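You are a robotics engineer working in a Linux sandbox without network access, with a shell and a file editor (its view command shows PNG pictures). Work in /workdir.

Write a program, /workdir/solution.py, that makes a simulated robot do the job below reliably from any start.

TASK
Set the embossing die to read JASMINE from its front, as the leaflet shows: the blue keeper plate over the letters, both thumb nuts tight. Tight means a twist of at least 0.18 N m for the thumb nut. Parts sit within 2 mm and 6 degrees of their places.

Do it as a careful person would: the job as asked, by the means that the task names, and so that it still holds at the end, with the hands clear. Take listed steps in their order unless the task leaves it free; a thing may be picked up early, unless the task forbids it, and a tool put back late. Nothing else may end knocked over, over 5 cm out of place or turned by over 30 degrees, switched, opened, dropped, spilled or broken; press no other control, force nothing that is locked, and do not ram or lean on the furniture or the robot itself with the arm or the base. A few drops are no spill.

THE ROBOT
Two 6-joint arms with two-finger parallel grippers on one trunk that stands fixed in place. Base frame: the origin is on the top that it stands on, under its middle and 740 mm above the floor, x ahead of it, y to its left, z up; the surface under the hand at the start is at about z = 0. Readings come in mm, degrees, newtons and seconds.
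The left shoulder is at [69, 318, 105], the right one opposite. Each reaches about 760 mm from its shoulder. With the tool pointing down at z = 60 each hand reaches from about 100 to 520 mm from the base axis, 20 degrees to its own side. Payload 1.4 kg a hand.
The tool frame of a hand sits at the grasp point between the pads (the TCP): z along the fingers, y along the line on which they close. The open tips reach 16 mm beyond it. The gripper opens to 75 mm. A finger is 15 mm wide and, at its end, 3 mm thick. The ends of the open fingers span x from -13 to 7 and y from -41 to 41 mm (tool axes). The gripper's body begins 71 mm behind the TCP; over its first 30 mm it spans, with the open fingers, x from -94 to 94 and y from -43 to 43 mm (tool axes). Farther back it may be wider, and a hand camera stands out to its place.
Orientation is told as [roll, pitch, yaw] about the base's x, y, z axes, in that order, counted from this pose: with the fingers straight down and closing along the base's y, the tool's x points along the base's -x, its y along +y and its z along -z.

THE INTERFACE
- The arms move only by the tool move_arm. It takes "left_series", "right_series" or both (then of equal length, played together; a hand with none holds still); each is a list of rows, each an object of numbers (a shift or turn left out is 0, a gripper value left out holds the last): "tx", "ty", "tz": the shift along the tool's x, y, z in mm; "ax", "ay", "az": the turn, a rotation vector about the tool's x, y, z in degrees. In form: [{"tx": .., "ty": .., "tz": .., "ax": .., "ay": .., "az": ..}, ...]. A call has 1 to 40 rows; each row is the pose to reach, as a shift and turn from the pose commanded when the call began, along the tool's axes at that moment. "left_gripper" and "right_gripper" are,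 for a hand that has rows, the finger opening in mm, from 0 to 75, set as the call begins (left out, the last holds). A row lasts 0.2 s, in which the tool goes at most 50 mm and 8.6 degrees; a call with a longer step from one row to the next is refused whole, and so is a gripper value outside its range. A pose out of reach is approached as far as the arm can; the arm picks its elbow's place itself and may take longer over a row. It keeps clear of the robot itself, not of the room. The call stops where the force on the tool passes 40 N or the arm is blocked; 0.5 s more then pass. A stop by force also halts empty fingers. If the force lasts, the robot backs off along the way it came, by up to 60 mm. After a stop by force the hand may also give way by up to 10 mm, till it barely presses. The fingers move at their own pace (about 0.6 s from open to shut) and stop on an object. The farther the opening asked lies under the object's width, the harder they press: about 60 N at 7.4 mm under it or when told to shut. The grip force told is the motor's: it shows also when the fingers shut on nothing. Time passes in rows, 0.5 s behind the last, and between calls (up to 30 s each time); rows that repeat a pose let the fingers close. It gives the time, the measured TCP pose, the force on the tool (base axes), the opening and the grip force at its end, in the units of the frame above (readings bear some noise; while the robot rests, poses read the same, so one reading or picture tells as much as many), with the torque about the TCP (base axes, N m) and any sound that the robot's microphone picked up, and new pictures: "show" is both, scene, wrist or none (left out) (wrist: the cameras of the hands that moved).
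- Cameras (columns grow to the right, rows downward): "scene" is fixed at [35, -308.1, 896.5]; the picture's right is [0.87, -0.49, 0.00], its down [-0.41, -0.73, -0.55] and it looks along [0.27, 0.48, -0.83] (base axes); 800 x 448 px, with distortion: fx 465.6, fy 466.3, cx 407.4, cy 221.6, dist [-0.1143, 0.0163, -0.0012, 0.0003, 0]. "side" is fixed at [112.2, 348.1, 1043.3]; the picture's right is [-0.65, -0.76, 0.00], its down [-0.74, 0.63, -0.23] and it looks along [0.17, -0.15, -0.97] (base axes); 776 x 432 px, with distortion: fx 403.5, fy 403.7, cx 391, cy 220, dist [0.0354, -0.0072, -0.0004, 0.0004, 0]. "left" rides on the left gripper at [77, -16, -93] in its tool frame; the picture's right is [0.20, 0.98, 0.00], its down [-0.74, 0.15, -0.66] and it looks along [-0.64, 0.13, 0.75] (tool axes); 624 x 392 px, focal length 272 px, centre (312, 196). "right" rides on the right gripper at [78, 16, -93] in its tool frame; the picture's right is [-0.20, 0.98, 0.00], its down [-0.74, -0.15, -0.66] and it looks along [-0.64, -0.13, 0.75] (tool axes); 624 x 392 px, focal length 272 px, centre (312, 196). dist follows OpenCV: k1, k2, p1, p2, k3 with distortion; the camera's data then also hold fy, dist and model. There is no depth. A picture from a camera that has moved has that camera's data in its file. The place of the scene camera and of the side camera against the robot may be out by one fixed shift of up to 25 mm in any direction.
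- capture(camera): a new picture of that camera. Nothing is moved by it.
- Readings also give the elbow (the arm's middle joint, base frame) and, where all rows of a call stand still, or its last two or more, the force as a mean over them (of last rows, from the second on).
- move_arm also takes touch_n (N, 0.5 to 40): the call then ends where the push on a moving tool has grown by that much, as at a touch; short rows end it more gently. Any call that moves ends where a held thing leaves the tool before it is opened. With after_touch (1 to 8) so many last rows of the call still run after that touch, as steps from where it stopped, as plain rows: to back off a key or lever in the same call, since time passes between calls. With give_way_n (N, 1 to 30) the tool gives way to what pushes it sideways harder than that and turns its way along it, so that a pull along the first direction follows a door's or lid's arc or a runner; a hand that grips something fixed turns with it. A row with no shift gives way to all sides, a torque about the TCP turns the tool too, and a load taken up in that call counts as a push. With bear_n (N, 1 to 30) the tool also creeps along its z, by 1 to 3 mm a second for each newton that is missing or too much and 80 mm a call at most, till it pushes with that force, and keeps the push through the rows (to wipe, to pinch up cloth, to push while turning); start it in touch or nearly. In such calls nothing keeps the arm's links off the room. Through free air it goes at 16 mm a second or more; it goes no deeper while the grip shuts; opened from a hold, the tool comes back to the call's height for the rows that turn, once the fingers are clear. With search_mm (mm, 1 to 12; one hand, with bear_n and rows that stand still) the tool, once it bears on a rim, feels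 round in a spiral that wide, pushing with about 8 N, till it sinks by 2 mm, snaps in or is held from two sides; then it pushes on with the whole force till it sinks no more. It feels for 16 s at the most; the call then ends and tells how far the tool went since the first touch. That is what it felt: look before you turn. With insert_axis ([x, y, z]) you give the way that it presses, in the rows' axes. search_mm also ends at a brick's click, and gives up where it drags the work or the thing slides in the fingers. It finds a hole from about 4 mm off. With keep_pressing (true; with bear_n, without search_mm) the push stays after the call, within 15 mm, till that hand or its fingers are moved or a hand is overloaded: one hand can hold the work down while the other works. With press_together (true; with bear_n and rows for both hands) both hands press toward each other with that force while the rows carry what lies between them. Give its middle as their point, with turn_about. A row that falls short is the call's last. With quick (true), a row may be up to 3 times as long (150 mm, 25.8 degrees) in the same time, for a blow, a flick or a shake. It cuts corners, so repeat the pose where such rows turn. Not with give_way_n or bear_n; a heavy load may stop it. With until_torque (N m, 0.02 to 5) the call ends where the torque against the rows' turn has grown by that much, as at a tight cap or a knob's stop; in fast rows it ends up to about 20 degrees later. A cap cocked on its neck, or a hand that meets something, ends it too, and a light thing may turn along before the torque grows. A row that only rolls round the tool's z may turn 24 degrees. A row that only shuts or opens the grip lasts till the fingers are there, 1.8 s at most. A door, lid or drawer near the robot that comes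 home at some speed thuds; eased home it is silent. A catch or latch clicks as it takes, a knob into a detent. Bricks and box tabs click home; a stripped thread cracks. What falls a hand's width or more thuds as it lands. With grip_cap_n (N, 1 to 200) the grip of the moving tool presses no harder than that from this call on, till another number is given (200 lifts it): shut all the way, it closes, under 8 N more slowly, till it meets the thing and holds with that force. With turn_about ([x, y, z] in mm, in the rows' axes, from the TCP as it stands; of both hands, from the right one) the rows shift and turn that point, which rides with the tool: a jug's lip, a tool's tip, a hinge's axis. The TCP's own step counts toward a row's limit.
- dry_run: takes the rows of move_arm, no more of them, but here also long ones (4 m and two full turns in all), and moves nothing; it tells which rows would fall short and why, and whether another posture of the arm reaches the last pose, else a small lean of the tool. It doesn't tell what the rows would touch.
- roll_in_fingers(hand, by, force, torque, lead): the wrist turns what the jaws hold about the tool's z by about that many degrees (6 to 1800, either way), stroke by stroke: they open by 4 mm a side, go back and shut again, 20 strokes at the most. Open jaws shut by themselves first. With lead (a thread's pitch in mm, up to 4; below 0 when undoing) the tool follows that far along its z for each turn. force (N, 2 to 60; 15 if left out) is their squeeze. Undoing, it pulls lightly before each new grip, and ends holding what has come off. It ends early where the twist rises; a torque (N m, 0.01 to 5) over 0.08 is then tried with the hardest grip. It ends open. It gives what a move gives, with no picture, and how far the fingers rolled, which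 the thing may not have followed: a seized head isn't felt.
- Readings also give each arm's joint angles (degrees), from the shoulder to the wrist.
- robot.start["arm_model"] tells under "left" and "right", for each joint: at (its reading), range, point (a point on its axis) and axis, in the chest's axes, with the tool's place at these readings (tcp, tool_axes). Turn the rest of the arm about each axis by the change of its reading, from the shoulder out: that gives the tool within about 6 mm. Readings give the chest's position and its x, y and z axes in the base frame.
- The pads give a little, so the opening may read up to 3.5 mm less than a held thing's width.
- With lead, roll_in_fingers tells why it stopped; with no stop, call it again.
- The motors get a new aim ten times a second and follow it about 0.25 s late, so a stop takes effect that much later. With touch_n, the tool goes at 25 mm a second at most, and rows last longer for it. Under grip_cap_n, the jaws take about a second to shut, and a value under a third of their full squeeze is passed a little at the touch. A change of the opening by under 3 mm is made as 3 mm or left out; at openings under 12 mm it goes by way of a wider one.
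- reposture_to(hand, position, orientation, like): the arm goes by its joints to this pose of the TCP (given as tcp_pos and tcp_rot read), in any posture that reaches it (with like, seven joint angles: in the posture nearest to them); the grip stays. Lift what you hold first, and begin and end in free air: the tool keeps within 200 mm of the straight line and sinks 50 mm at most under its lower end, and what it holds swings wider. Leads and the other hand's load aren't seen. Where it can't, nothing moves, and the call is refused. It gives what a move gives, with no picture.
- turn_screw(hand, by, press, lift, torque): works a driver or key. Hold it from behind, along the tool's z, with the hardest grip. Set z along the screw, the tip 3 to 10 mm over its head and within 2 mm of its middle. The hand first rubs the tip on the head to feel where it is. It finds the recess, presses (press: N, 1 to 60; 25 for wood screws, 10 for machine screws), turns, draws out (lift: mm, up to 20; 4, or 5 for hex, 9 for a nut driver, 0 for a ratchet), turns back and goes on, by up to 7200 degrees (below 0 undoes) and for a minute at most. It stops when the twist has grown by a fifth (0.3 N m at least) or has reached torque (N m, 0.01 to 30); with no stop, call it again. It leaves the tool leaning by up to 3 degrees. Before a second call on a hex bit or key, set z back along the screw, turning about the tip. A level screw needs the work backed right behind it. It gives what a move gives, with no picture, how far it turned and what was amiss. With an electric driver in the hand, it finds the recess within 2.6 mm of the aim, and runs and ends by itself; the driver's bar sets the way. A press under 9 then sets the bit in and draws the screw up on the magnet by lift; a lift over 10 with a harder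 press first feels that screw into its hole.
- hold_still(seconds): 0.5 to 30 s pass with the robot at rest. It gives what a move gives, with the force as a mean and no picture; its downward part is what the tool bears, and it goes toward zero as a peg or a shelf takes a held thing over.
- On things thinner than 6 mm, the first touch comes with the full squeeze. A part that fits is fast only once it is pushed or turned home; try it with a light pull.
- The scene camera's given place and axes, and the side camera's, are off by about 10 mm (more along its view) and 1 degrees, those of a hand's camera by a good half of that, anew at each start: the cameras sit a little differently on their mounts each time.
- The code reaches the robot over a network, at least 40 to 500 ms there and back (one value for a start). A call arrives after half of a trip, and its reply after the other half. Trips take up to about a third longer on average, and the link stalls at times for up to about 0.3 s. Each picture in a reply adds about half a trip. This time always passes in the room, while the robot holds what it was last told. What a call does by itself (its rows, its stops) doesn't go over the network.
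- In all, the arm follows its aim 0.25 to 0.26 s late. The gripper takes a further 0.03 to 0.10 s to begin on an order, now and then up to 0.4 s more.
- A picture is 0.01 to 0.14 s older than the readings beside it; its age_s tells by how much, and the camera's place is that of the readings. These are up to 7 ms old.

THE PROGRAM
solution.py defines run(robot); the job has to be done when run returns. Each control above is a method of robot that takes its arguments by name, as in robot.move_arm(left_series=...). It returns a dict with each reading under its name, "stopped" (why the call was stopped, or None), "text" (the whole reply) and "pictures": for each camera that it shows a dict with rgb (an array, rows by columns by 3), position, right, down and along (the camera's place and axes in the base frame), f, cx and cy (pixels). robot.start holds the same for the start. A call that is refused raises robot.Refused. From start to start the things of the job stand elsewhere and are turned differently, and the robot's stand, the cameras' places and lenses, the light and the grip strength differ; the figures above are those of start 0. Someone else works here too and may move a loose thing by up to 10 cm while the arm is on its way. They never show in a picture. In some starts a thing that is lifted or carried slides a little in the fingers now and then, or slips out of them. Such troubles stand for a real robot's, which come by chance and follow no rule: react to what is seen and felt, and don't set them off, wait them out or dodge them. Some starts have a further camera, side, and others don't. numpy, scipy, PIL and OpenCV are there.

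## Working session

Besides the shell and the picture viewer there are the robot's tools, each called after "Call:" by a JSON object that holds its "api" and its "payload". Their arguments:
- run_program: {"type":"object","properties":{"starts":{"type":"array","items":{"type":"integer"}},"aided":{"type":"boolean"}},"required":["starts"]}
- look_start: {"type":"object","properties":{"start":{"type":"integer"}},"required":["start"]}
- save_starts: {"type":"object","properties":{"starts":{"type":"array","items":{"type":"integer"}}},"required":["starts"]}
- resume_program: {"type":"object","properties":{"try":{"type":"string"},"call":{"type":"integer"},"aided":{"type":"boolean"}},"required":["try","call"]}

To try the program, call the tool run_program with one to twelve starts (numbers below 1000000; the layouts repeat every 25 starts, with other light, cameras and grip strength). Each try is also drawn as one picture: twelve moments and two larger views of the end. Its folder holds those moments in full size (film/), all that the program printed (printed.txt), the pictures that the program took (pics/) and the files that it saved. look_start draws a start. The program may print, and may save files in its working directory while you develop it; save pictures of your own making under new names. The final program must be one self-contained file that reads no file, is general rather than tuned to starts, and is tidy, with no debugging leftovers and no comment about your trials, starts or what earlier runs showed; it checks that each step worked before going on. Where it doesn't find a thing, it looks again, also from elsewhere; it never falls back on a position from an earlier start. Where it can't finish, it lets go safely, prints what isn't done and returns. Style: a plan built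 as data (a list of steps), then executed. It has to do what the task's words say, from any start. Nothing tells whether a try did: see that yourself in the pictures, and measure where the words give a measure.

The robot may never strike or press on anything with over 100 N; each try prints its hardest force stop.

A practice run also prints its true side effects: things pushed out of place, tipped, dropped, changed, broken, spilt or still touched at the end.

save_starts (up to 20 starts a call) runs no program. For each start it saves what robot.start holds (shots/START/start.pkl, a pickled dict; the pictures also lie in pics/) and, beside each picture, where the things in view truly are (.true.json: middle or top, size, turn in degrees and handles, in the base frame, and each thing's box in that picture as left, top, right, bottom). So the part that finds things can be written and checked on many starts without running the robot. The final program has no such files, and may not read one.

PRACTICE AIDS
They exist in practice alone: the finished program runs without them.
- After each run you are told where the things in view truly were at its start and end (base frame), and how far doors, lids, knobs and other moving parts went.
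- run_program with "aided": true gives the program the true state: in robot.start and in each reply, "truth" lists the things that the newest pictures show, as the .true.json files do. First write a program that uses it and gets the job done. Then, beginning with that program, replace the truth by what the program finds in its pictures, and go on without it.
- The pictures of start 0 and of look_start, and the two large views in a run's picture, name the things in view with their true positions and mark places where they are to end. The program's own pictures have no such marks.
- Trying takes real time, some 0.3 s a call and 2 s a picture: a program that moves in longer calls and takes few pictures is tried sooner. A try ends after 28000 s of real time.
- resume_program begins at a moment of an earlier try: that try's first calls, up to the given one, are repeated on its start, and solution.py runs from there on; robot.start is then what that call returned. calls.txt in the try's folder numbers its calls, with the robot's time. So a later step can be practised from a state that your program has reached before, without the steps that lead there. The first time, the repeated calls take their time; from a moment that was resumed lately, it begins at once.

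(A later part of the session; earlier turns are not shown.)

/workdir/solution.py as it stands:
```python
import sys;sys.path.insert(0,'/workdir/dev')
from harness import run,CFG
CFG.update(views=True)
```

```bash
cd /workdir; ls; ls src; wc -l src/*; cat build.sh
```

```text
build.sh
dev
pics
runs
shots
solution.py
src
start0
00_head.py
10_geo.py
20_arm.py
30_view.py
32_edges.py
34_shapes.py
35_patterns.py
36_fingers.py
40_room.py
50_hand.py
60_grasp.py
65_fallen.py
70_bench.py
80_job.py
90_plan.py
     7 src/00_head.py
    92 src/10_geo.py
    44 src/20_arm.py
   120 src/30_view.py
   141 src/32_edges.py
   160 src/34_shapes.py
    36 src/35_patterns.py
    51 src/36_fingers.py
   133 src/40_room.py
   356 src/50_hand.py
   108 src/60_grasp.py
    94 src/65_fallen.py
   376 src/70_bench.py
   461 src/80_job.py
   158 src/90_plan.py
  2337 total
#!/bin/sh
# build.sh final -> self-contained solution.py ; build.sh dev "CFG args" -> harness
cd /workdir
if [ "$1" = final ]; then cat src/*.py > solution.py; else
printf "import sys;sys.path.insert(0,'/workdir/dev')\nfrom harness import run,CFG\nCFG.update(%s)\n" "${2:-views=True}" > solution.py; fi
```

```bash
cd /workdir; cat src/80_job*
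```

```text
# ---------------------------------------------------------------- choosing a hand and a grasp

DETOUR = 7.0  # a single grasp that costs more is given up for two


class Move:
    """A hand, its grasp in the part's frame, and the pose that the part is taken to: a seat on the die or a spot."""

    def __init__(self, cost, hand, grasp, goal, final):
        self.cost, self.hand, self.grasp, self.goal, self.final = cost, hand, grasp, goal, final


def wide_opening(thing, grasp):
    if thing.toppled:
        return 11 + np.ptp(corners_of(SOLIDS[thing.kind]), axis=0) @ grasp[:3, 1] ** 2
    return RIM_OPENING if by_rim(grasp) else min(75.0, WIDTHS[thing.kind] + 19 + 8 * (thing.kind == "plate"))


def taking_costs(hand, thing, tools, own):
    """A nut that seems just beyond reach is worth a closer look."""
    opening, tools = wide_opening(thing, tools[0]), thing.pose @ tools
    short = by_rim(tools) & (hand.leeway(hand.aim(tools)) <= 2) & (thing.kind == "nut")
    tools = np.where(short[:, None, None], above(tools, 0), tools)
    return own + 10 * short + hand.doubt / 2 + awkwardness(hand, tools, opening, [thing])


def putting_costs(bench, hand, thing, seats, tools):
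    """A hand that tilts much has its camera low, where it judges distance badly."""
    return (awkwardness(hand, bench.die.pose @ seats[:, None] @ tools, WIDTHS[thing.kind], [thing], 50)
            + hand.doubt / 2 + np.minimum(np.maximum(tilt_of(tools) - 26, 0) / 7, 2.5) ** 2 * (thing.kind != "nut"))


def direct_move(bench, thing, seats):
    """The best move that takes a part to one of its seats in one grasp."""
    tools, own = grasps(thing.kind)
    moves = []
    for hand in bench.hands:
        costs = taking_costs(hand, thing, tools, own) + putting_costs(bench, hand, thing, seats, tools)
        seat, k = np.unravel_index(np.argmin(costs), costs.shape)
        cost = np.inf if thing.fallen else costs[seat, k] + 0.2 * hand.parked
        moves.append(Move(cost, hand, tools[k], seats[seat], True))
    return min(moves, key=lambda move: move.cost)


def first_grasps(bench, thing):
    """The ways [(cost, hand, grasp, attitude)] to take a part and hold it over a spot so that it can be let go."""
    if thing.toppled:
        sets = list(toppled_grasps(thing, floor_at(bench.things, thing.middle)))
    else:
        sets = [grasps(thing.kind), fetching_grasps(thing.kind)]
    holder = [[(0, hand, inverse(hand.hold))] for hand in bench.hands if hand.load is thing]
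    ways = []
    for options in holder or [cheapest(zip(taking_costs(hand, thing, *kinds), itertools.repeat(hand), kinds[0]))
                              for hand in bench.hands for kinds in sets]:
        for cost, hand, grasp in options:
            finger_under = pose(12.5 * UP * (thing.kind == "plate") * by_rim(grasp))
            ways += [(cost + more, hand, grasp, attitude) for attitude, more in
                     (righting_attitudes(thing.kind, grasp) if thing.toppled else [(finger_under, 0)])]
    return cheapest(ways, 40)


def cheapest(options, count=10):
    return sorted((option for option in options if np.isfinite(option[0])), key=lambda option: option[0])[:count]


def head_away(hand, poses):
    """A part on its side is easiest to stand up when its head points at the arm."""
    outward = poses[:, :2, 3] - hand.base[:2]
    return 3 * (poses[:, :2, 2] * outward).sum(1) / np.linalg.norm(outward, axis=1)


def stopover_move(bench, thing, seats, roughly=False, avoided=()):
    """The best move to a spot on the bench from where a second grasp takes the part to its seat.
    Roughly, only its cost is wanted."""
    tools, own = grasps(thing.kind)
    firsts = first_grasps(bench, thing)
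    seconds = [(*option, pose()) for hand in bench.hands for option in cheapest(
        zip(own + putting_costs(bench, hand, thing, seats, tools).min(0), itertools.repeat(hand), tools))]
    if not firsts or not seconds:
        raise Trouble(f"the {thing} is out of reach" if seconds else f"the place of the {thing} is out of reach")
    if roughly:
        return Move(sum(min(option[0] for option in options) for options in (firsts, seconds)) + 3, None, None, None, False)

    def costs(options, spots, checked):
        return np.array([cost + head_away(hand, spots @ attitude) + awkwardness(
            hand, spots @ attitude @ grasp, wide_opening(thing, grasp) if checked else None, [thing], 45, 12)
                         for cost, hand, grasp, attitude in options])

    spots, room = bench.free_spots(thing)
    detours = np.linalg.norm(spots[:, :3, 3] - thing.pose[:3, 3], axis=1) / 400 + np.maximum(55 - room, 0) / 50
    for other in avoided:
        detours[np.linalg.norm(spots[:, :3, 3] - other.pose[:3, 3], axis=1) < 330] = np.inf
    hopes = costs(firsts, spots, False).min(0) + costs(seconds, spots, False).min(0) + detours
    order = np.argsort(hopes)[:np.isfinite(hopes).sum()]
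    for start in range(0, len(order), 150):
        some = order[start:start + 150]
        first = costs(firsts, spots[some], True)
        total = first.min(0) + costs(seconds, spots[some], True).min(0) + detours[some]
        if np.isfinite(total.min()):
            _, hand, grasp, attitude = firsts[np.argmin(first[:, np.argmin(total)])]
            return Move(total.min(), hand, grasp, spots[some[np.argmin(total)]] @ attitude, False)
    raise Trouble(f"there is no room to set the {thing} down")


def choose_move(bench, thing, seats, roughly=False):
    moves = [direct_move(bench, thing, seats)]
    if moves[0].cost > DETOUR:
        with contextlib.suppress(*[Trouble] * bool(np.isfinite(moves[0].cost))):
            moves.append(stopover_move(bench, thing, seats, roughly))
    return min(moves, key=lambda move: move.cost)


def pocket_seat(k):
    return flat(POCKETS[k], 0, -POCKET_DEPTH)


def seats_of(bench, thing):
    """The poses, in the die's frame, that a part may end in."""
    if thing.kind == "block":
        return pocket_seat(WORD.index(thing.letter))[None]
    if thing.kind == "plate":
        return flat(0, 0, 0, np.array([0, 180]))
    taken = [nut.seat[0, 3] for nut in bench.all("nut") if nut.seat is not None]
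    return flat(next(x for x in STUDS if x not in taken), 0, PLATE_TOP, np.arange(0, 360, 15))


def letter_order(bench):
    """The word's blocks, beginning at the end that leaves the fingers more room in the tray and on the die."""
    def cost(blocks):
        total, poses = 0, [block.pose for block in blocks]
        for block in blocks:
            try:
                total += choose_move(bench, block, seats_of(bench, block), roughly=True).cost
            except Trouble:
                total += 100
            block.pose = bench.die.pose @ seats_of(bench, block)[0]
        for block, where in zip(blocks, poses):
            block.pose = where
        return total
    blocks = [bench.block(letter) for letter in WORD]
    return min((blocks, blocks[::-1]), key=cost)


# ---------------------------------------------------------------- handling the parts

# Heights above its seat at which a part first meets the die, and at which it is home or safely on its way.
ENTRY = {"block": 10.0, "plate": 26.5, "nut": 18.5}
HOME = {"block": 0.0, "plate": 0.0, "nut": 9.0}
RUB = 1.5
SLIDES = [(x, z, 0) for x in (0, -5, 5) for z in (0, 5)] + [(0, 0, -10), (0, 0, 10)]  # shifts and pitch in the fingers
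# Where to try, back along the camera's line of sight and across it, in steps that suit each part's play.
TRIES = [(0, 0), (-1, 0), (1, 0), (0, 1), (0, -1), (-2, 0), (2, 0), (-1, -1), (1, 1), (-1, 1), (1, -1), (-3, 0), (3, 0)]
STEPS = {"block": (1.5, 1.2), "plate": (-1.5, 1.2), "nut": (2.2, 1.6)}


def lowest(hand, tool):
    """The height of the held part's lowest point at a pose of the tool."""
    balls = hand.load.balls()
    return (apply(tool @ hand.hold, balls[:, :3])[:, 2] - balls[:, 3]).min() + 3


def well_held(hand):
    if hand.load.toppled:
        return 10 < hand.width < 33
    kind, grasp = hand.load.kind, inverse(hand.hold)
    if by_rim(grasp):
        return 6 < hand.width < 14.5
    return abs(hand.width + 0.5 - (16.0 if kind == "block" and abs(grasp[0, 1]) > 0.7 else WIDTHS[kind])) < 3


def check_grip(hand):
    if not well_held(hand):
        raise Trouble(f"the {hand.load} is not held as it should be")


def see_held(hand):
    """Check on the part in the fingers, and note it if it has slid; gives the view."""
    view = hand.look()
    check_grip(hand)
    shape, turn = hand.load.shape(held=True), np.kron(np.eye(2), hand.tool[:3, :3])

    def refit(guess, spread, reaches):
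        prior = turn @ np.diag(np.array(spread) ** -2.0) @ turn.T
        return fit([view], shape, hand.tool @ guess, prior, reaches, noise=1.5)

    found = refit(hand.hold, (0.6, 0.3, 0.6, 0.3, 1, 0.3), (4, 3, 2))
    if hand.load.kind == "plate":
        found = max((refit(hand.hold @ pose((x, 0, 0)), (2, 0.3, 0.6, 0.3, 1, 0.3), (4, 3, 2))
                     for x in (0, -5, 5, -10, 10)), key=Fit.merit)
    middle = pose(TIP - (0, 0, 5))
    slid = max((refit(middle @ nudge(np.array([x, 0, z, 0, pitch, 0])) @ inverse(middle) @ hand.hold,
                      (2, 0.3, 2, 0.3, 6, 0.3), (8, 6, 5, 3.5, 2.5, 2))
                for x, z, pitch in SLIDES), key=Fit.merit)
    if slid.share > max(found.share + 0.2, 0.5) and slid.count > 1.5 * found.count:
        found = slid
    if found.share > 0.35:
        hand.hold = inverse(hand.tool) @ found.pose
    hand.load.pose = hand.tool @ hand.hold
    return view


def let_go(hand, where, opening):
    hand.load.pose, hand.load = where, None
    hand.grip(opening)


def withdraw(hand, tool):
    """Take the open fingers away from a part that stands on its own."""
    if by_rim(tool):
        hand.glide(shifted(tool, 2 * UP), 5)
        hand.glide(above(tool, 2), 3)
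    hand.glide(hand.eased(above(tool, 40)), 8)


def sight(bench, thing, move):
    """Bring the open hand above a part; gives the part's pose as seen from there, or None."""
    hand, tool, opening = move.hand, thing.pose @ move.grasp, wide_opening(thing, move.grasp)
    height = 35 + 2.5 * max(0, tilt_of(tool) - 28) * (not by_rim(tool))
    for more in (0, 25):
        camera = above(tool, height + more) @ hand.mount
        _, down, along = apply(inverse(camera), thing.middle)
        camera = camera @ pose(axes=rot((max(0, np.degrees(np.arctan2(-down, along)) - 22), 0, 0)))
        hand.travel(hand.eased(camera @ inverse(hand.mount), 60), opening=75 if thing.toppled else opening)
        where = bench.spot(hand, hand.look(), thing, thing.pose[:3, 3], 20, 9)
        if where is not None:
            return where
    return None


def close_in(bench, thing, move, where):
    """Bring the open fingers down beside a part, or before its rim; gives its pose as seen from there, or None."""
    hand = move.hand
    for stage in range(3):
        tool = above(where @ move.grasp, 1.5 * by_rim(where @ move.grasp))
        if stage and norm(gap(hand.tool, tool)[:3]) < 2:
            break
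        if not stage and (thing.toppled or norm(gap(hand.tool, tool)[:2]) > 4):
            hand.glide(hand.eased(shifted(tool, 33 * UP)), 6, opening=wide_opening(thing, move.grasp))
        hand.glide(tool, 6)
        hand.settle(tool, 1.0, 1.2, 2)
        where = bench.see_again(hand, thing, where) if hand.tool[2, 3] < tool[2, 3] + 8 else None
        if where is None:
            hand.rise(35)
            break
    return where


def take(bench, thing, move):
    """Pick a part up. Gives False, with the part's place corrected or put in doubt, if it has to be planned anew."""
    hand, grasp, expected, toppled = move.hand, move.grasp, thing.pose, thing.toppled
    where = sight(bench, thing, move)
    if where is not None:
        if thing.toppled != toppled or norm(gap(expected, thing.pose)) > 12 or np.isinf(awkwardness(hand, thing.pose @ grasp, None, lift=25)):
            return False
        where = close_in(bench, thing, move, where)
    if where is None:
        bench.find_again(thing)
        return False
    tool = where @ grasp
    for share in (0.4, -0.06) if by_rim(tool) else ():
        hand.glide(hand.eased(shifted(tool, (above(tool, 0) - tool)[:3, 3] * share), 9), 2, press=2)
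    hand.grip(0)
    hand.load, hand.hold, hand.source = thing, between_pads(inverse(hand.tool) @ where, thing.kind), where
    if not well_held(hand):
        let_go(hand, thing.pose, wide_opening(thing, grasp))
        withdraw(hand, tool)
        thing.margin = 1
        return False
    hand.glide(hand.eased(above(tool, 40 + max(0, where[2, 3] - lowest(hand, tool)))), 6)
    check_grip(hand)
    return True


def set_down(hand, move):
    """Put the held part on a spot of the bench."""
    thing = hand.load
    tool = move.goal @ (move.grasp if by_rim(hand.tool) else inverse(hand.hold))
    droop = max(0, -lowest(hand, tool))
    hand.travel(hand.eased(shifted(tool, (droop + 35) * UP)))
    if hand.width < 5:
        raise Trouble(f"the {thing} has slipped from the fingers")
    hand.glide(shifted(tool, min(droop, 8) * UP), 4, press=2)
    let_go(hand, move.goal if thing.toppled else levelled(move.goal, 0), RIM_OPENING if by_rim(tool) else hand.width + 12)
    thing.margin, thing.fallen = 1, thing.toppled
    withdraw(hand, tool)


def sink(hand, tool):
    """Go down toward a pose with a tremor."""
    turns = np.arange(8)[:, None]
    way = shifted(tool, np.maximum(0, 1 - (turns + 1) / 5) * (hand.tool[2, 3] - tool[2, 3]) * UP)
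    hand.drive(np.vstack([hand.aim(way) + TREMOR * (-1) ** turns, hand.aim(tool)]))


def rub(hand, tool, radius, sway):
    """Bear down lightly at a pose with a tremor, circling round it and swaying about the vertical."""
    turns = np.arange(16)[:, None]
    angles = turns * np.pi / 8
    steps = np.c_[radius * np.cos(angles), radius * np.sin(angles), np.zeros((16, 3)), sway * np.sin(2 * angles)]
    hand.drive(np.vstack([hand.aim(moved(tool, steps)) + TREMOR * (-1) ** turns, hand.aim(tool)]), press=RUB)


def work_in(hand, tool, kind):
    """Work the held part down toward a pose of the tool; gives whether it got home."""
    radii, stuck, height = [1.5, 3], False, hand.tool[2, 3] - tool[2, 3]
    while height > HOME[kind] + 1.5 and (radii or not stuck):
        if stuck:
            rub(hand, shifted(tool, height * UP), radii.pop(0), 1.0 * (kind == "plate"))
        else:
            sink(hand, shifted(tool, max(min(height, ENTRY[kind]) - 5, HOME[kind] - 2.5) * UP))
        before, height = height, hand.tool[2, 3] - tool[2, 3]
        stuck = height > min(before, ENTRY[kind]) - 2.5
        if not stuck:
            tool, radii = pose(np.r_[hand.tool[:2, 3], tool[2, 3]], tool[:3, :3]), [1, 2, 3, 2, 3]
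    return height < HOME[kind] + 3


def insert(bench, move):
    """Bring the held part onto its seat on the die, and let go of it there."""
    hand, seat = move.hand, move.goal
    thing, die = hand.load, bench.die.pose
    entry = ENTRY[thing.kind]

    def target(height, aside=(0, 0)):
        tool = die @ seat @ inverse(hand.hold)
        return shifted(tool, rot(yaw_of(tool) * UP) @ (*aside, height))

    hand.travel(hand.eased(target(entry + 22)))
    die = bench.see_die(hand, see_held(hand))
    for aside in np.multiply(TRIES, STEPS[thing.kind]):
        hand.glide(target(entry + 5, aside), 5)
        for _ in range(2):
            hand.settle(target(entry + 5, aside), 0.7, 2, 2)
            die = bench.see_die(hand, see_held(hand))
            if norm(gap(hand.tool, target(0, aside))[:2]) < 1.2:
                break
        if work_in(hand, target(0, aside), thing.kind):
            check_grip(hand)
            thing.seat, thing.fallen = seat, False
            let_go(hand, bench.die.pose @ seat, WIDTHS[thing.kind] + 9)
            return hand.rise(45)
        hand.glide(target(entry + 12), 5)
    raise Trouble(f"the {thing} does not go onto its seat")


def bring(bench, thing):
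    """Fetch a part and seat it, by way of the bench top where one grasp cannot do both."""
    for _ in range(9):
        if thing.seat is not None:
            return
        if thing.margin:
            bench.seek(thing)
        move = choose_move(bench, thing, seats_of(bench, thing))
        if take(bench, thing, move):
            if move.final:
                insert(bench, move)
                return
            set_down(move.hand, move)
    raise Trouble(f"the {thing} cannot be picked up")


def check_if_seated(bench, thing):
    """A block or a nut that has slipped right above its seat may have dropped onto it."""
    seat = seats_of(bench, thing)[0]
    place = (bench.die.pose @ seat)[:3, 3]
    if thing.kind == "plate" or norm(place[:2] - thing.pose[:2, 3]) > 14:
        return
    hand, view = bench.look_at(place + 20 * UP, (150, 190, 240))
    if hand:
        where = bench.see_die(hand, view) @ seat
        if bench.reads_as(view, where, thing.letter, [0]) if thing.letter else height_on_stud(view, where) is not None:
            thing.pose, thing.seat, thing.margin, thing.fallen = bench.die.pose @ seat, seat, 0, False


# ---------------------------------------------------------------- screwing a nut down

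TIGHT, STROKE_GRIP, STROKE_OPENING = 0.3, 24.0, 42.0


def stroke_poses(bench, nut):
    """The hand and the tool's poses, in the die's frame, for the longest clockwise stroke round a stud."""
    yaws, options = np.arange(720, 0, -5.0), []
    for hand, tilt in itertools.product(bench.hands, (0, 10, 20, 28, 34, 40, 45)):
        tools = flat(*nut.seat[:3, 3] + UP, yaws) @ nut_pinch(0, tilt)
        joints = hand.aim(bench.die.pose @ tools)
        free = hand.leeway(joints) > 7
        if free.any():
            free[free] = hand.room(joints[free], STROKE_OPENING, ignore=[nut], alone=True) > 2
        runs = [list(run) for good, run in itertools.groupby(range(len(yaws)), free.__getitem__) if good]
        options += [(5 * len(run) - tilt - 20 * hand.doubt, hand, tools[run]) for run in runs if len(run) > 5]
    if not options:
        raise Trouble("no hand can turn the nut")
    return max(options, key=lambda option: option[0])[1:]


def height_on_stud(view, seat):
    """How high a nut stands above this pose; None if there is no nut."""
    found = max((fit([view], nut_shape, shifted(seat, z * UP), (0.4, 0.4, 6, 0.2, 0.2, 0.1), (6, 5, 3.5, 2.5, 2), noise=2.0)
                 for z in (0, 3, 6, 9, 12)), key=Fit.merit)
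    return (inverse(seat) @ found.pose)[2, 3] if found.share > 0.4 else None


def nut_height(bench, hand, nut):
    """The die's pose, and how high the nut stands above its seat."""
    view = hand.look()
    die = bench.see_die(hand, view)
    return die, height_on_stud(view, die @ nut.seat)


def tighten(hand, die, tools):
    """Turn slowly with the hardest grip; gives whether the nut has resisted as a tight one does."""
    hand.follow(np.array([hand.joints, hand.aim(die @ tools[0])]))
    hand.grip(0)
    postures = hand.aim(die @ tools[:9])
    stopped = hand.drive(np.vstack([between(a, b, 2.5)[1:] for a, b in zip(postures, postures[1:])]),
                         may_stop=True, until_torque=TIGHT)
    hand.grip(STROKE_OPENING)
    return bool(stopped) and "torque" in stopped


def turn_nut(hand, die, tools, degrees):
    """Turn stroke by stroke with a light grip; gives whether the nut has resisted, and at which pose the hand is."""
    postures = hand.aim(die @ tools)

    def nearest():
        return np.argmin(np.abs(postures - hand.joints).sum(1))

    for _ in range(degrees // (5 * len(tools)) + 1):
        hand.follow(np.vstack([hand.joints, postures[nearest()::-1]]))
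        hand.settle(die @ tools[0], 1.5, 1.5, 1)
        hand.grip(STROKE_GRIP)
        stopped = hand.follow(postures, may_stop=True, until_torque=0.15)
        hand.grip(STROKE_OPENING)
        if stopped:
            break
    return bool(stopped), nearest()


def screw_down(bench, nut):
    hand, tools = stroke_poses(bench, nut)
    for at in (len(tools) // 2, 0, len(tools) - 1):
        hand.travel(hand.eased(shifted(bench.die.pose @ tools[at], 30 * UP)), opening=STROKE_OPENING)
        die, height = nut_height(bench, hand, nut)
        if height is not None:
            break
    else:
        nut.seat, nut.margin = None, 1
        raise Trouble("the nut is not on its stud")
    resisted = False
    for _ in range(9):
        hand.glide(die @ tools[at], 6)
        if resisted if height is None else height < (2 if resisted else 0.6):
            at = max(0, min(at, len(tools) - 9))
            if tighten(hand, die, tools[at:]) and tighten(hand, die, tools[at:]):
                return hand.rise(40)
        resisted, at = turn_nut(hand, die, tools, 700)
        hand.rise(30)
        die, height = nut_height(bench, hand, nut)
    raise Trouble("the nut does not come down tight")
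```

```bash
cd /workdir; cat src/90_plan.py; cat dev/ed.py; cat dev/harness.py; cat dev/t18.py
```

```text
# ---------------------------------------------------------------- the steps

def find_die(bench):
    bench.survey()
    bench.refresh_views()
    bench.survey()
    first = bench.seek(bench.die)
    for hand in (first, first.other):
        bench.calibrate(hand)
    if bench.find_front() > 0:
        bench.calibration.turn_die()
        bench.die.pose = bench.die.pose @ flat(0, 0, 0, 180)


def find_parts(bench):
    bench.read_tray()
    bench.correct_cameras()
    bench.find_leaflet(20 if len(bench.views) > 1 else 30)
    bench.seek(bench.all("plate")[0])
    while len(bench.all("nut")) < len(STUDS):
        known = [nut.pose[:2, 3] for nut in bench.all("nut")]
        where = next(where for _, where, _ in bench.candidates("nut", 3)
                     if all(norm(where[:2, 3] - place) > 22 for place in known))
        bench.things.append(Thing("nut", where, 15))
        bench.seek(bench.things[-1])


def next_fetch(bench):
    """Of the plate and the nuts that lie too far for a proper grasp: the easiest one to bring nearer, and how.
    If none can be had, a nut that may be in the way."""
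    def moves(parts, avoided=()):
        for part in parts:
            with contextlib.suppress(Trouble):
                yield part, stopover_move(bench, part, seats_of(bench, part), avoided=avoided)

    loose = [part for part in bench.all("nut") + bench.all("plate") if part.seat is None]
    for part in loose:
        if part.margin:
            bench.seek(part)
    far = [part for part in loose if direct_move(bench, part, seats_of(bench, part)).cost >= DETOUR]
    beside = [nut for nut in loose if nut.kind == "nut" and any(0 < apart(nut, part) < 200 for part in far)]
    options = list(moves(far)) or list(moves(beside, far))
    return min(options, key=lambda option: option[1].cost, default=(None, None))


def fetch_far_parts(bench):
    for _ in range(8):
        part, move = next_fetch(bench)
        if part is None:
            return
        if take(bench, part, move):
            set_down(move.hand, move)


def read_word(bench):
    """For each pocket: how well the right letter shows in it the right way up, and how well anything else."""
    right, other = np.zeros(len(WORD)), np.zeros(len(WORD))
    for x in (0, -45, 45):
        hand, view = bench.look_at(apply(bench.die.pose, (x, 0, 20)), (150, 190, 240))
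        if hand is None:
            continue
        die = bench.see_die(hand, view)
        for k, letter in enumerate(WORD):
            seat = die @ pocket_seat(k)
            scores = {(name, turn * (name not in SYMMETRIC)): score for turn in (0, 180)
                      for name, (score, _) in bench.letter_scores(view, seat, (turn,)).items()}
            score = scores.pop((letter, 0))
            if score > right[k]:
                right[k], other[k] = score, max(scores.values())
        if (right > np.maximum(other, 0.25)).all():
            break
    return right, other


def check_word(bench):
    for letter, right, other in zip(WORD, *read_word(bench)):
        block = bench.block(letter)
        if max(right, other) < 0.12:
            block.seat, block.margin = None, 1
            bring(bench, block)
        elif other > right + 0.2:
            raise Trouble(f"the die does not read {WORD} at the {letter}")


def lay_plate(bench):
    bring(bench, bench.all("plate")[0])


def fasten_nut(bench, stud):
    nut = next((nut for nut in bench.all("nut") if nut.seat is not None and nut.seat[0, 3] == stud), None)
    if nut is None:
        nut = min((nut for nut in bench.all("nut") if nut.seat is None),
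                  key=lambda nut: (not nut.fallen, direct_move(bench, nut, seats_of(bench, nut)).cost))
        bring(bench, nut)
    screw_down(bench, nut)


def clear_hands(bench):
    recover(bench)
    for hand in bench.hands:
        hand.park()


SURVEY = [("find the die and its front", find_die), ("find the letters, the plate and the nuts", find_parts)]


def assembly(bench):
    return ([("fetch the far parts", fetch_far_parts)]
            + [(f"set the {block}", bring, block) for block in letter_order(bench)]
            + [("check the word", check_word), ("lay the keeper plate", lay_plate)]
            + [(f"fasten nut {n + 1}", fasten_nut, stud) for n, stud in enumerate(STUDS)])


def recover(bench):
    """After a trouble: get the hands empty and clear of the work."""
    for hand in bench.hands:
        if hand.load:
            hand.grip(0, may_stop=True)
        thing, lost = hand.load, hand.load and hand.width < 5
        if lost:
            let_go(hand, levelled(hand.tool @ hand.hold, 0), 40)
            thing.margin, thing.fallen = 1, True
        if hand.tool[2, 3] < 85:
            hand.rise(90 - hand.tool[2, 3], 6, may_stop=True)
        if lost:
            check_if_seated(bench, thing)
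        elif thing:
            move = Move(0, hand, inverse(hand.hold), hand.source, False)
            with contextlib.suppress(Trouble):
                move = stopover_move(bench, thing, seats_of(bench, thing))
            set_down(hand, move)
    for thing in bench.things:
        thing.margin = max(thing.margin, thing.fallen)


def perform(bench, step):
    name, action, *arguments = step
    for attempt in range(6):
        try:
            if attempt:
                recover(bench)
            action(bench, *arguments)
            print(f"done: {name}")
            return True
        except (Trouble, ValueError, bench.robot.Refused) as trouble:
            print(f"trouble with '{name}': {trouble}")
    return False


def run(robot):
    bench = Bench(robot)
    plan = list(SURVEY)
    while plan and perform(bench, plan[0]):
        if plan.pop(0) == SURVEY[-1]:
            plan += assembly(bench)
    perform(bench, ("clear the hands", clear_hands))
    if plan:
        print("NOT DONE: " + "; ".join(step[0] for step in plan))
def sub(f,a,b,c=1):
    f='/workdir/src/'+[n for n in __import__('os').listdir('/workdir/src') if n.startswith(str(f))][0]
    s=open(f).read(); assert a in s,(f,a[:80]); open(f,'w').write(s.replace(a,b,c))
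# dev harness: logs, overlays, checkpoints at each step, resume
from dbg import *
import lib,traceback
CFG=dict(stop=None,resume=None)
def wrap_fn(owner,name,after=None,before=None):
    f=getattr(owner,name)
    def g(*a,**k):
        st=before(*a,**k) if before else None
        r=f(*a,**k)
        if after:after(r,st,*a,**k)
        return r
    setattr(owner,name,g)
LAST=[None]
def _bf(r,st,view,shape,*a,**k):LAST[0]=(r,shape)
wrap_fn(lib,'best_fit',_bf)
def tname(th):return {'block':f'letter {(th.letter or "").lower()} block','plate':'keeper plate','tray':'letter tray'}.get(th.kind)
def tru(th):
    if th.kind=='nut':return [(t['centre'],t['yaw'],t['tilt']) for t in TRUTH.get('nuts',[])]
    t=TRUTH.get(tname(th));return t and (t['centre'],t['yaw'],t['tilt'])
def _sp(r,st,b,h,v,th,near,span,turn=None):
    f=LAST[0];say('spot',h.side[0],th,span,'NONE' if r is None else gap(st,r),f and f'{f[0].share:.2f} {f[0].count}',th.pose[:3,3].round(),round(yaw_of(th.pose)),tru(th) or '')
    overlay('spot_'+th.kind,v,[(f[1],f[0].pose)] if f else [],1.5)
def _sp0(b,h,v,th,*a):LAST[0]=None;return th.pose
wrap_fn(lib.Bench,'spot',_sp,_sp0)
FIT=[]
def _ft(r,st,views,shape,*a,**k):r.shape=shape;FIT.append(r);del FIT[:-14]
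wrap_fn(lib,'fit',_ft)
def _sd(r,st,b,h,v):
    f=max(FIT[-6:],key=Fit.merit)
    say('die',h.side[0],'NONE' if r is st else gap(st,r),f'{f.share:.2f} {f.count}');overlay('die',v,[(f.shape,f.pose)]+([(h.load.shape(True),h.tool@h.hold)] if h.load else []),1.5)
wrap_fn(lib.Bench,'see_die',_sd,lambda b,h,v:b.die.pose)
def _sh(v,st,h):
    say('held',gap(st,h.hold),' '.join(f'{f.share:.1f}/{f.count}' for f in FIT[-7:]),tru(h.load) or '');overlay('held',v,[(h.load.shape(True),h.tool@h.hold)],*((1.5,) if h.load.kind=='plate' else (3,(200,100,440,300))))
wrap_fn(lib,'see_held',_sh,lambda h:h.hold)
wrap_fn(lib,'take',None,lambda b,th,m:say('move',th,m.hand.side,f'cost {m.cost:.1f} tilt {180-lean_of(m.grasp):.0f}','final' if m.final else f'spot {m.goal[:3,3]} {yaw_of(m.goal):.0f} rim {by_rim(m.grasp)}'))
def _sa(r,st,b,h,th,where):
    f=max(FIT[-3 if th.kind=='plate' else -1:],key=Fit.merit)
    say('again','NONE' if r is None else gap(where,r),f'{f.share:.2f} {f.count}');overlay('again',LOOK[0],[(th.shape(),f.pose)],1.5)
LOOK=[None]
wrap_fn(lib.Hand,'look',lambda v,st,h:LOOK.__setitem__(0,v))
wrap_fn(lib.Bench,'see_again',_sa)
wrap_fn(lib,'sink',lambda r,st,h,T:say('sink',gap(T,h.tool),h.force))
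wrap_fn(lib,'rub',lambda r,st,h,T,rad,sw:say('rub',rad,gap(T,h.tool),h.force))
wrap_fn(lib,'work_in',lambda r,st,h,T,k:say('work_in',r,gap(T,h.tool)),lambda h,T,k:say('aimed',gap(T,h.tool),round(float(tilt_of(T))),round(yaw_of(T)),h.load,tru(h.load) or ''))
wrap_fn(lib,'nut_height',lambda r,st,b,h,n:say('nut height',r[1],' '.join(f'{f.share:.2f}' for f in FIT[-5:]),tru(n)))
wrap_fn(lib,'stroke_poses',lambda r,*a:say('strokes',r[0].side,5*len(r[1]),round(180-lean_of(r[1][0]))))
wrap_fn(lib,'find_mount',lambda r,st,v,t:say('mount',round(r[1],2),gap(t,r[0])))
wrap_fn(lib.Bench,'find_front',lambda r,st,b:say('front',r,b.faces))
wrap_fn(lib.Bench,'find_leaflet',lambda r,st,b,m:say('leaflet',[(t.pose[:2,3],round(yaw_of(t.pose))) for t in b.all('leaflet')],tt('leaflet')))
wrap_fn(lib.Bench,'read_tray',lambda r,st,b:say('tray',[(t.letter,*t.pose[:2,3].round().astype(int).tolist(),round(yaw_of(t.pose)),t.margin) for t in b.all('block')]))
def _pl(r,st,h,poses,opening=None,may_stop=False,**o):
    if 'until_torque' in o or (opening in(0,lib.STROKE_GRIP)) or (len(poses)==1 and 'show' not in o):say('play',len(poses),opening,r,'w',h.width,h.reply[h.side+'_grip_force'],h.torque,h.force,extra(h.reply)[:120] if r else '')
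wrap_fn(lib.Hand,'play',_pl)
wrap_fn(lib,'read_word',lambda r,st,b:say('word',*r))
VIEWS=[]
wrap_fn(lib.Hand,'look',lambda v,st,h:VIEWS.append((NOW[0],h.side,v.rgb.astype(np.uint8),v.camera,h.mount,h.width)) if CFG.get('views') else None)
lib.Thing.fallen=False
def _ff(r,st,v,th,others,near,span,hid):
    say('fallen?',th,span,[(round(lean_of(f.pose)),apply(f.pose,lib.MIDDLES[th.kind]*UP).round().tolist(),round(f.share,2),f.count) for f in r],tru(th) or '')
    overlay('fallen_'+th.kind,v,[(lib.block_shape() if th.kind=='block' else th.shape(),f.pose) for f in r],1.5)
    FALL.append((NOW[0],copy.deepcopy((th,others)),near,span,tru(th)));pickle.dump(FALL,open('fall.pkl','wb'))
FALL=[]
wrap_fn(lib,'fit_fallen',_ff)
wrap_fn(lib,'set_down',lambda r,th,h,m:say('set down',th,f'lean {lean_of(m.goal):.0f}',m.goal[:3,3]),lambda h,m:h.load)
def drop_test(b,names,seed):
    rng=np.random.default_rng(seed)
    for name in names:
        th=b.block(name) if len(name)==1 else b.all(name[:-1])[int(name[-1])]
        say('===== drop',name);checkpoint((b,'drop'),'drop'+name)
        try:
            for _ in range(4):
                if th.margin:b.seek(th)
                m=lib.choose_move(b,th,lib.seats_of(b,th))
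                if lib.take(b,th,m):break
            h=m.hand;to=(b.die.pose@m.goal if m.final else m.goal)[:3,3]-h.tool[:3,3];to[2]=0
            for _ in range(60):
                T=shifted(h.tool,to/norm(to)*rng.uniform(0,min(norm(to),CFG.get('far',200)))+rng.uniform(0,35)*UP)
                if th.kind!='plate':T=T@nudge(np.array([0,0,0,rng.uniform(-30,30),rng.uniform(-45,45),0]))
                if h.leeway(h.aim(T))>3 and h.room(h.aim(T))[0]>8:break
            h.travel(T);h.grip(75);h.glide(h.eased(shifted(h.tool,25*UP)));h.grip(0)
            say('dropped at',h.tool[:3,3])
            for k in range(8):
                try:
                    lib.recover(b)
                    if th.margin:b.seek(th)
                    if not th.fallen:say('STANDS',th,tru(th));break
                    m=lib.stopover_move(b,th,lib.seats_of(b,th))
                    if lib.take(b,th,m):lib.set_down(m.hand,m)
                except lib.Trouble as e:say('trouble',e);th.margin=1
            else:say('GAVE UP',th)
        except lib.Trouble as e:say('drop trouble',e);lib.recover(b)
class Stop(BaseException):pass
def _pf(b,step):
    say('=====',step[0]);checkpoint((b,step[0]),step[0].split()[0]+step[0].split()[-1])
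    if CFG['stop'] and CFG['stop'] in step[0]:raise Stop
wrap_fn(lib,'perform',None,_pf)
lib.print=lambda *a:(say(*a),'done' in a[0][:4] or print(*a))
def run(robot):
    try:
        if isinstance(CFG['resume'],list):
            CFG.update(min(CFG['resume'],key=lambda c:abs(max(h.reply['t'] for h in restore(robot,c['resume'])[0].hands)-robot.start['t'])))
        if CFG.get('drops'):
            b,name=restore(robot,CFG['resume']);drop_test(b,CFG['drops'],CFG.get('seed',0));raise Stop
        if CFG['resume']:
            b,name=restore(robot,CFG['resume']);plan=lib.SURVEY+(lib.assembly(b) if not name.startswith('find') else [])
            if name.startswith('set'):plan=[p for p in plan if not(p[0].startswith('set') and p[2].seat is not None)];k=3
            else:k=[p[0] for p in plan].index(name)
            lib.Bench.__init__=lambda s,r:s.__dict__.update(b.__dict__);lib.SURVEY=plan[k:]
            if not name.startswith('find'):lib.assembly=lambda b:[]
            if CFG.get('slipped'):
                h=b.hands[CFG['slipped'][0]=='r'];th=b.block(CFG['slipped'][1])
                for g in b.hands:g.note(robot.start);g.anchored=False
                h.parked=False;h.load=th;h.hold=inverse(lib.grasps('block')[0][4]);lib.recover(b)
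        lib.run(Spy(robot))
    except Stop:pass
    except Exception:
        say(traceback.format_exc());print(traceback.format_exc()[-700:])
    finally:
        save()
        if VIEWS:pickle.dump(VIEWS,open('views.pkl','wb'))
import os;os.chdir('/tmp')
from harness import *
L=pickle.load(open('/workdir/dev/layouts.pkl','rb'))
class R:pass
def bench_for(s):
    r=R();r.start=start(s);b=Bench(r);b.survey();T=L[s]['things'];tray=b.all('tray')[0];leaf=b.all('leaflet')[0];del b.things[1:]
    b.things.append(Thing('die',flat(*L[s]['die'][:2],24,L[s]['die'][2])))
    import lay
    b.views={n:lay.true_view(s,n) for n in b.views}
    for t in T:
        n=t['name'];x,y,_=t['centre'];P=flat(x,y,t['foot_top_z'][0],t['yaw'])
        k={'letter tray':'tray','plate rest':'rest','keeper plate':'plate','thumb nut':'nut','leaflet':'leaflet'}.get(n,'block')
        if k=='leaflet':P=flat(x,y,0,t['yaw'])@pose((0,-25,0))
        b.things.append(Thing(k,P,20*(k=='leaflet'),n[7].upper() if k=='block' else None))
    if not b.all('leaflet'):leaf.margin=20;b.things.append(leaf)
    for h in b.hands:h.doubt=1
    return b
if __name__=='__main__':
  for s in map(int,sys.argv[1:]):
    b=bench_for(s);o=[];t0=time.time()
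    def name(th,m):return f"{th.letter or th.kind[:2]}{m.hand.side[0]}{180-lean_of(m.grasp):.0f}:{m.cost:.1f}"+('' if m.final else '@%d,%d>'%tuple(m.goal[:2,3]))
    def do(th):
        seats=seats_of(b,th)
        for _ in range(3):
            try:m=lib.choose_move(b,th,seats)
            except Trouble as e:o.append(f'!!{e}');break
            o.append(name(th,m))
            if m.final:break
            th.pose=levelled(m.goal,0)
        th.seat=seats[0];th.pose=b.die.pose@th.seat
    order=letter_order(b) if all(b.block(c) for c in WORD) else []
    for _ in range(5):
        th,m=next_fetch(b)
        if th is None:break
        o.append(name(th,m));th.pose=levelled(m.goal,0)
    o.append('|')
    for th in order:do(th)
    do(b.all('plate')[0])
    for _ in range(2):
        n=min((n for n in b.all('nut') if n.seat is None),key=lambda n:direct_move(b,n,seats_of(b,n)).cost)
        do(n);h,T=stroke_poses(b,n);o.append(f'[{h.side[0]}{5*len(T)}/{180-lean_of(T[0]):.0f}]')
    print(s,*o,'%.0fs'%(time.time()-t0),flush=True)
```

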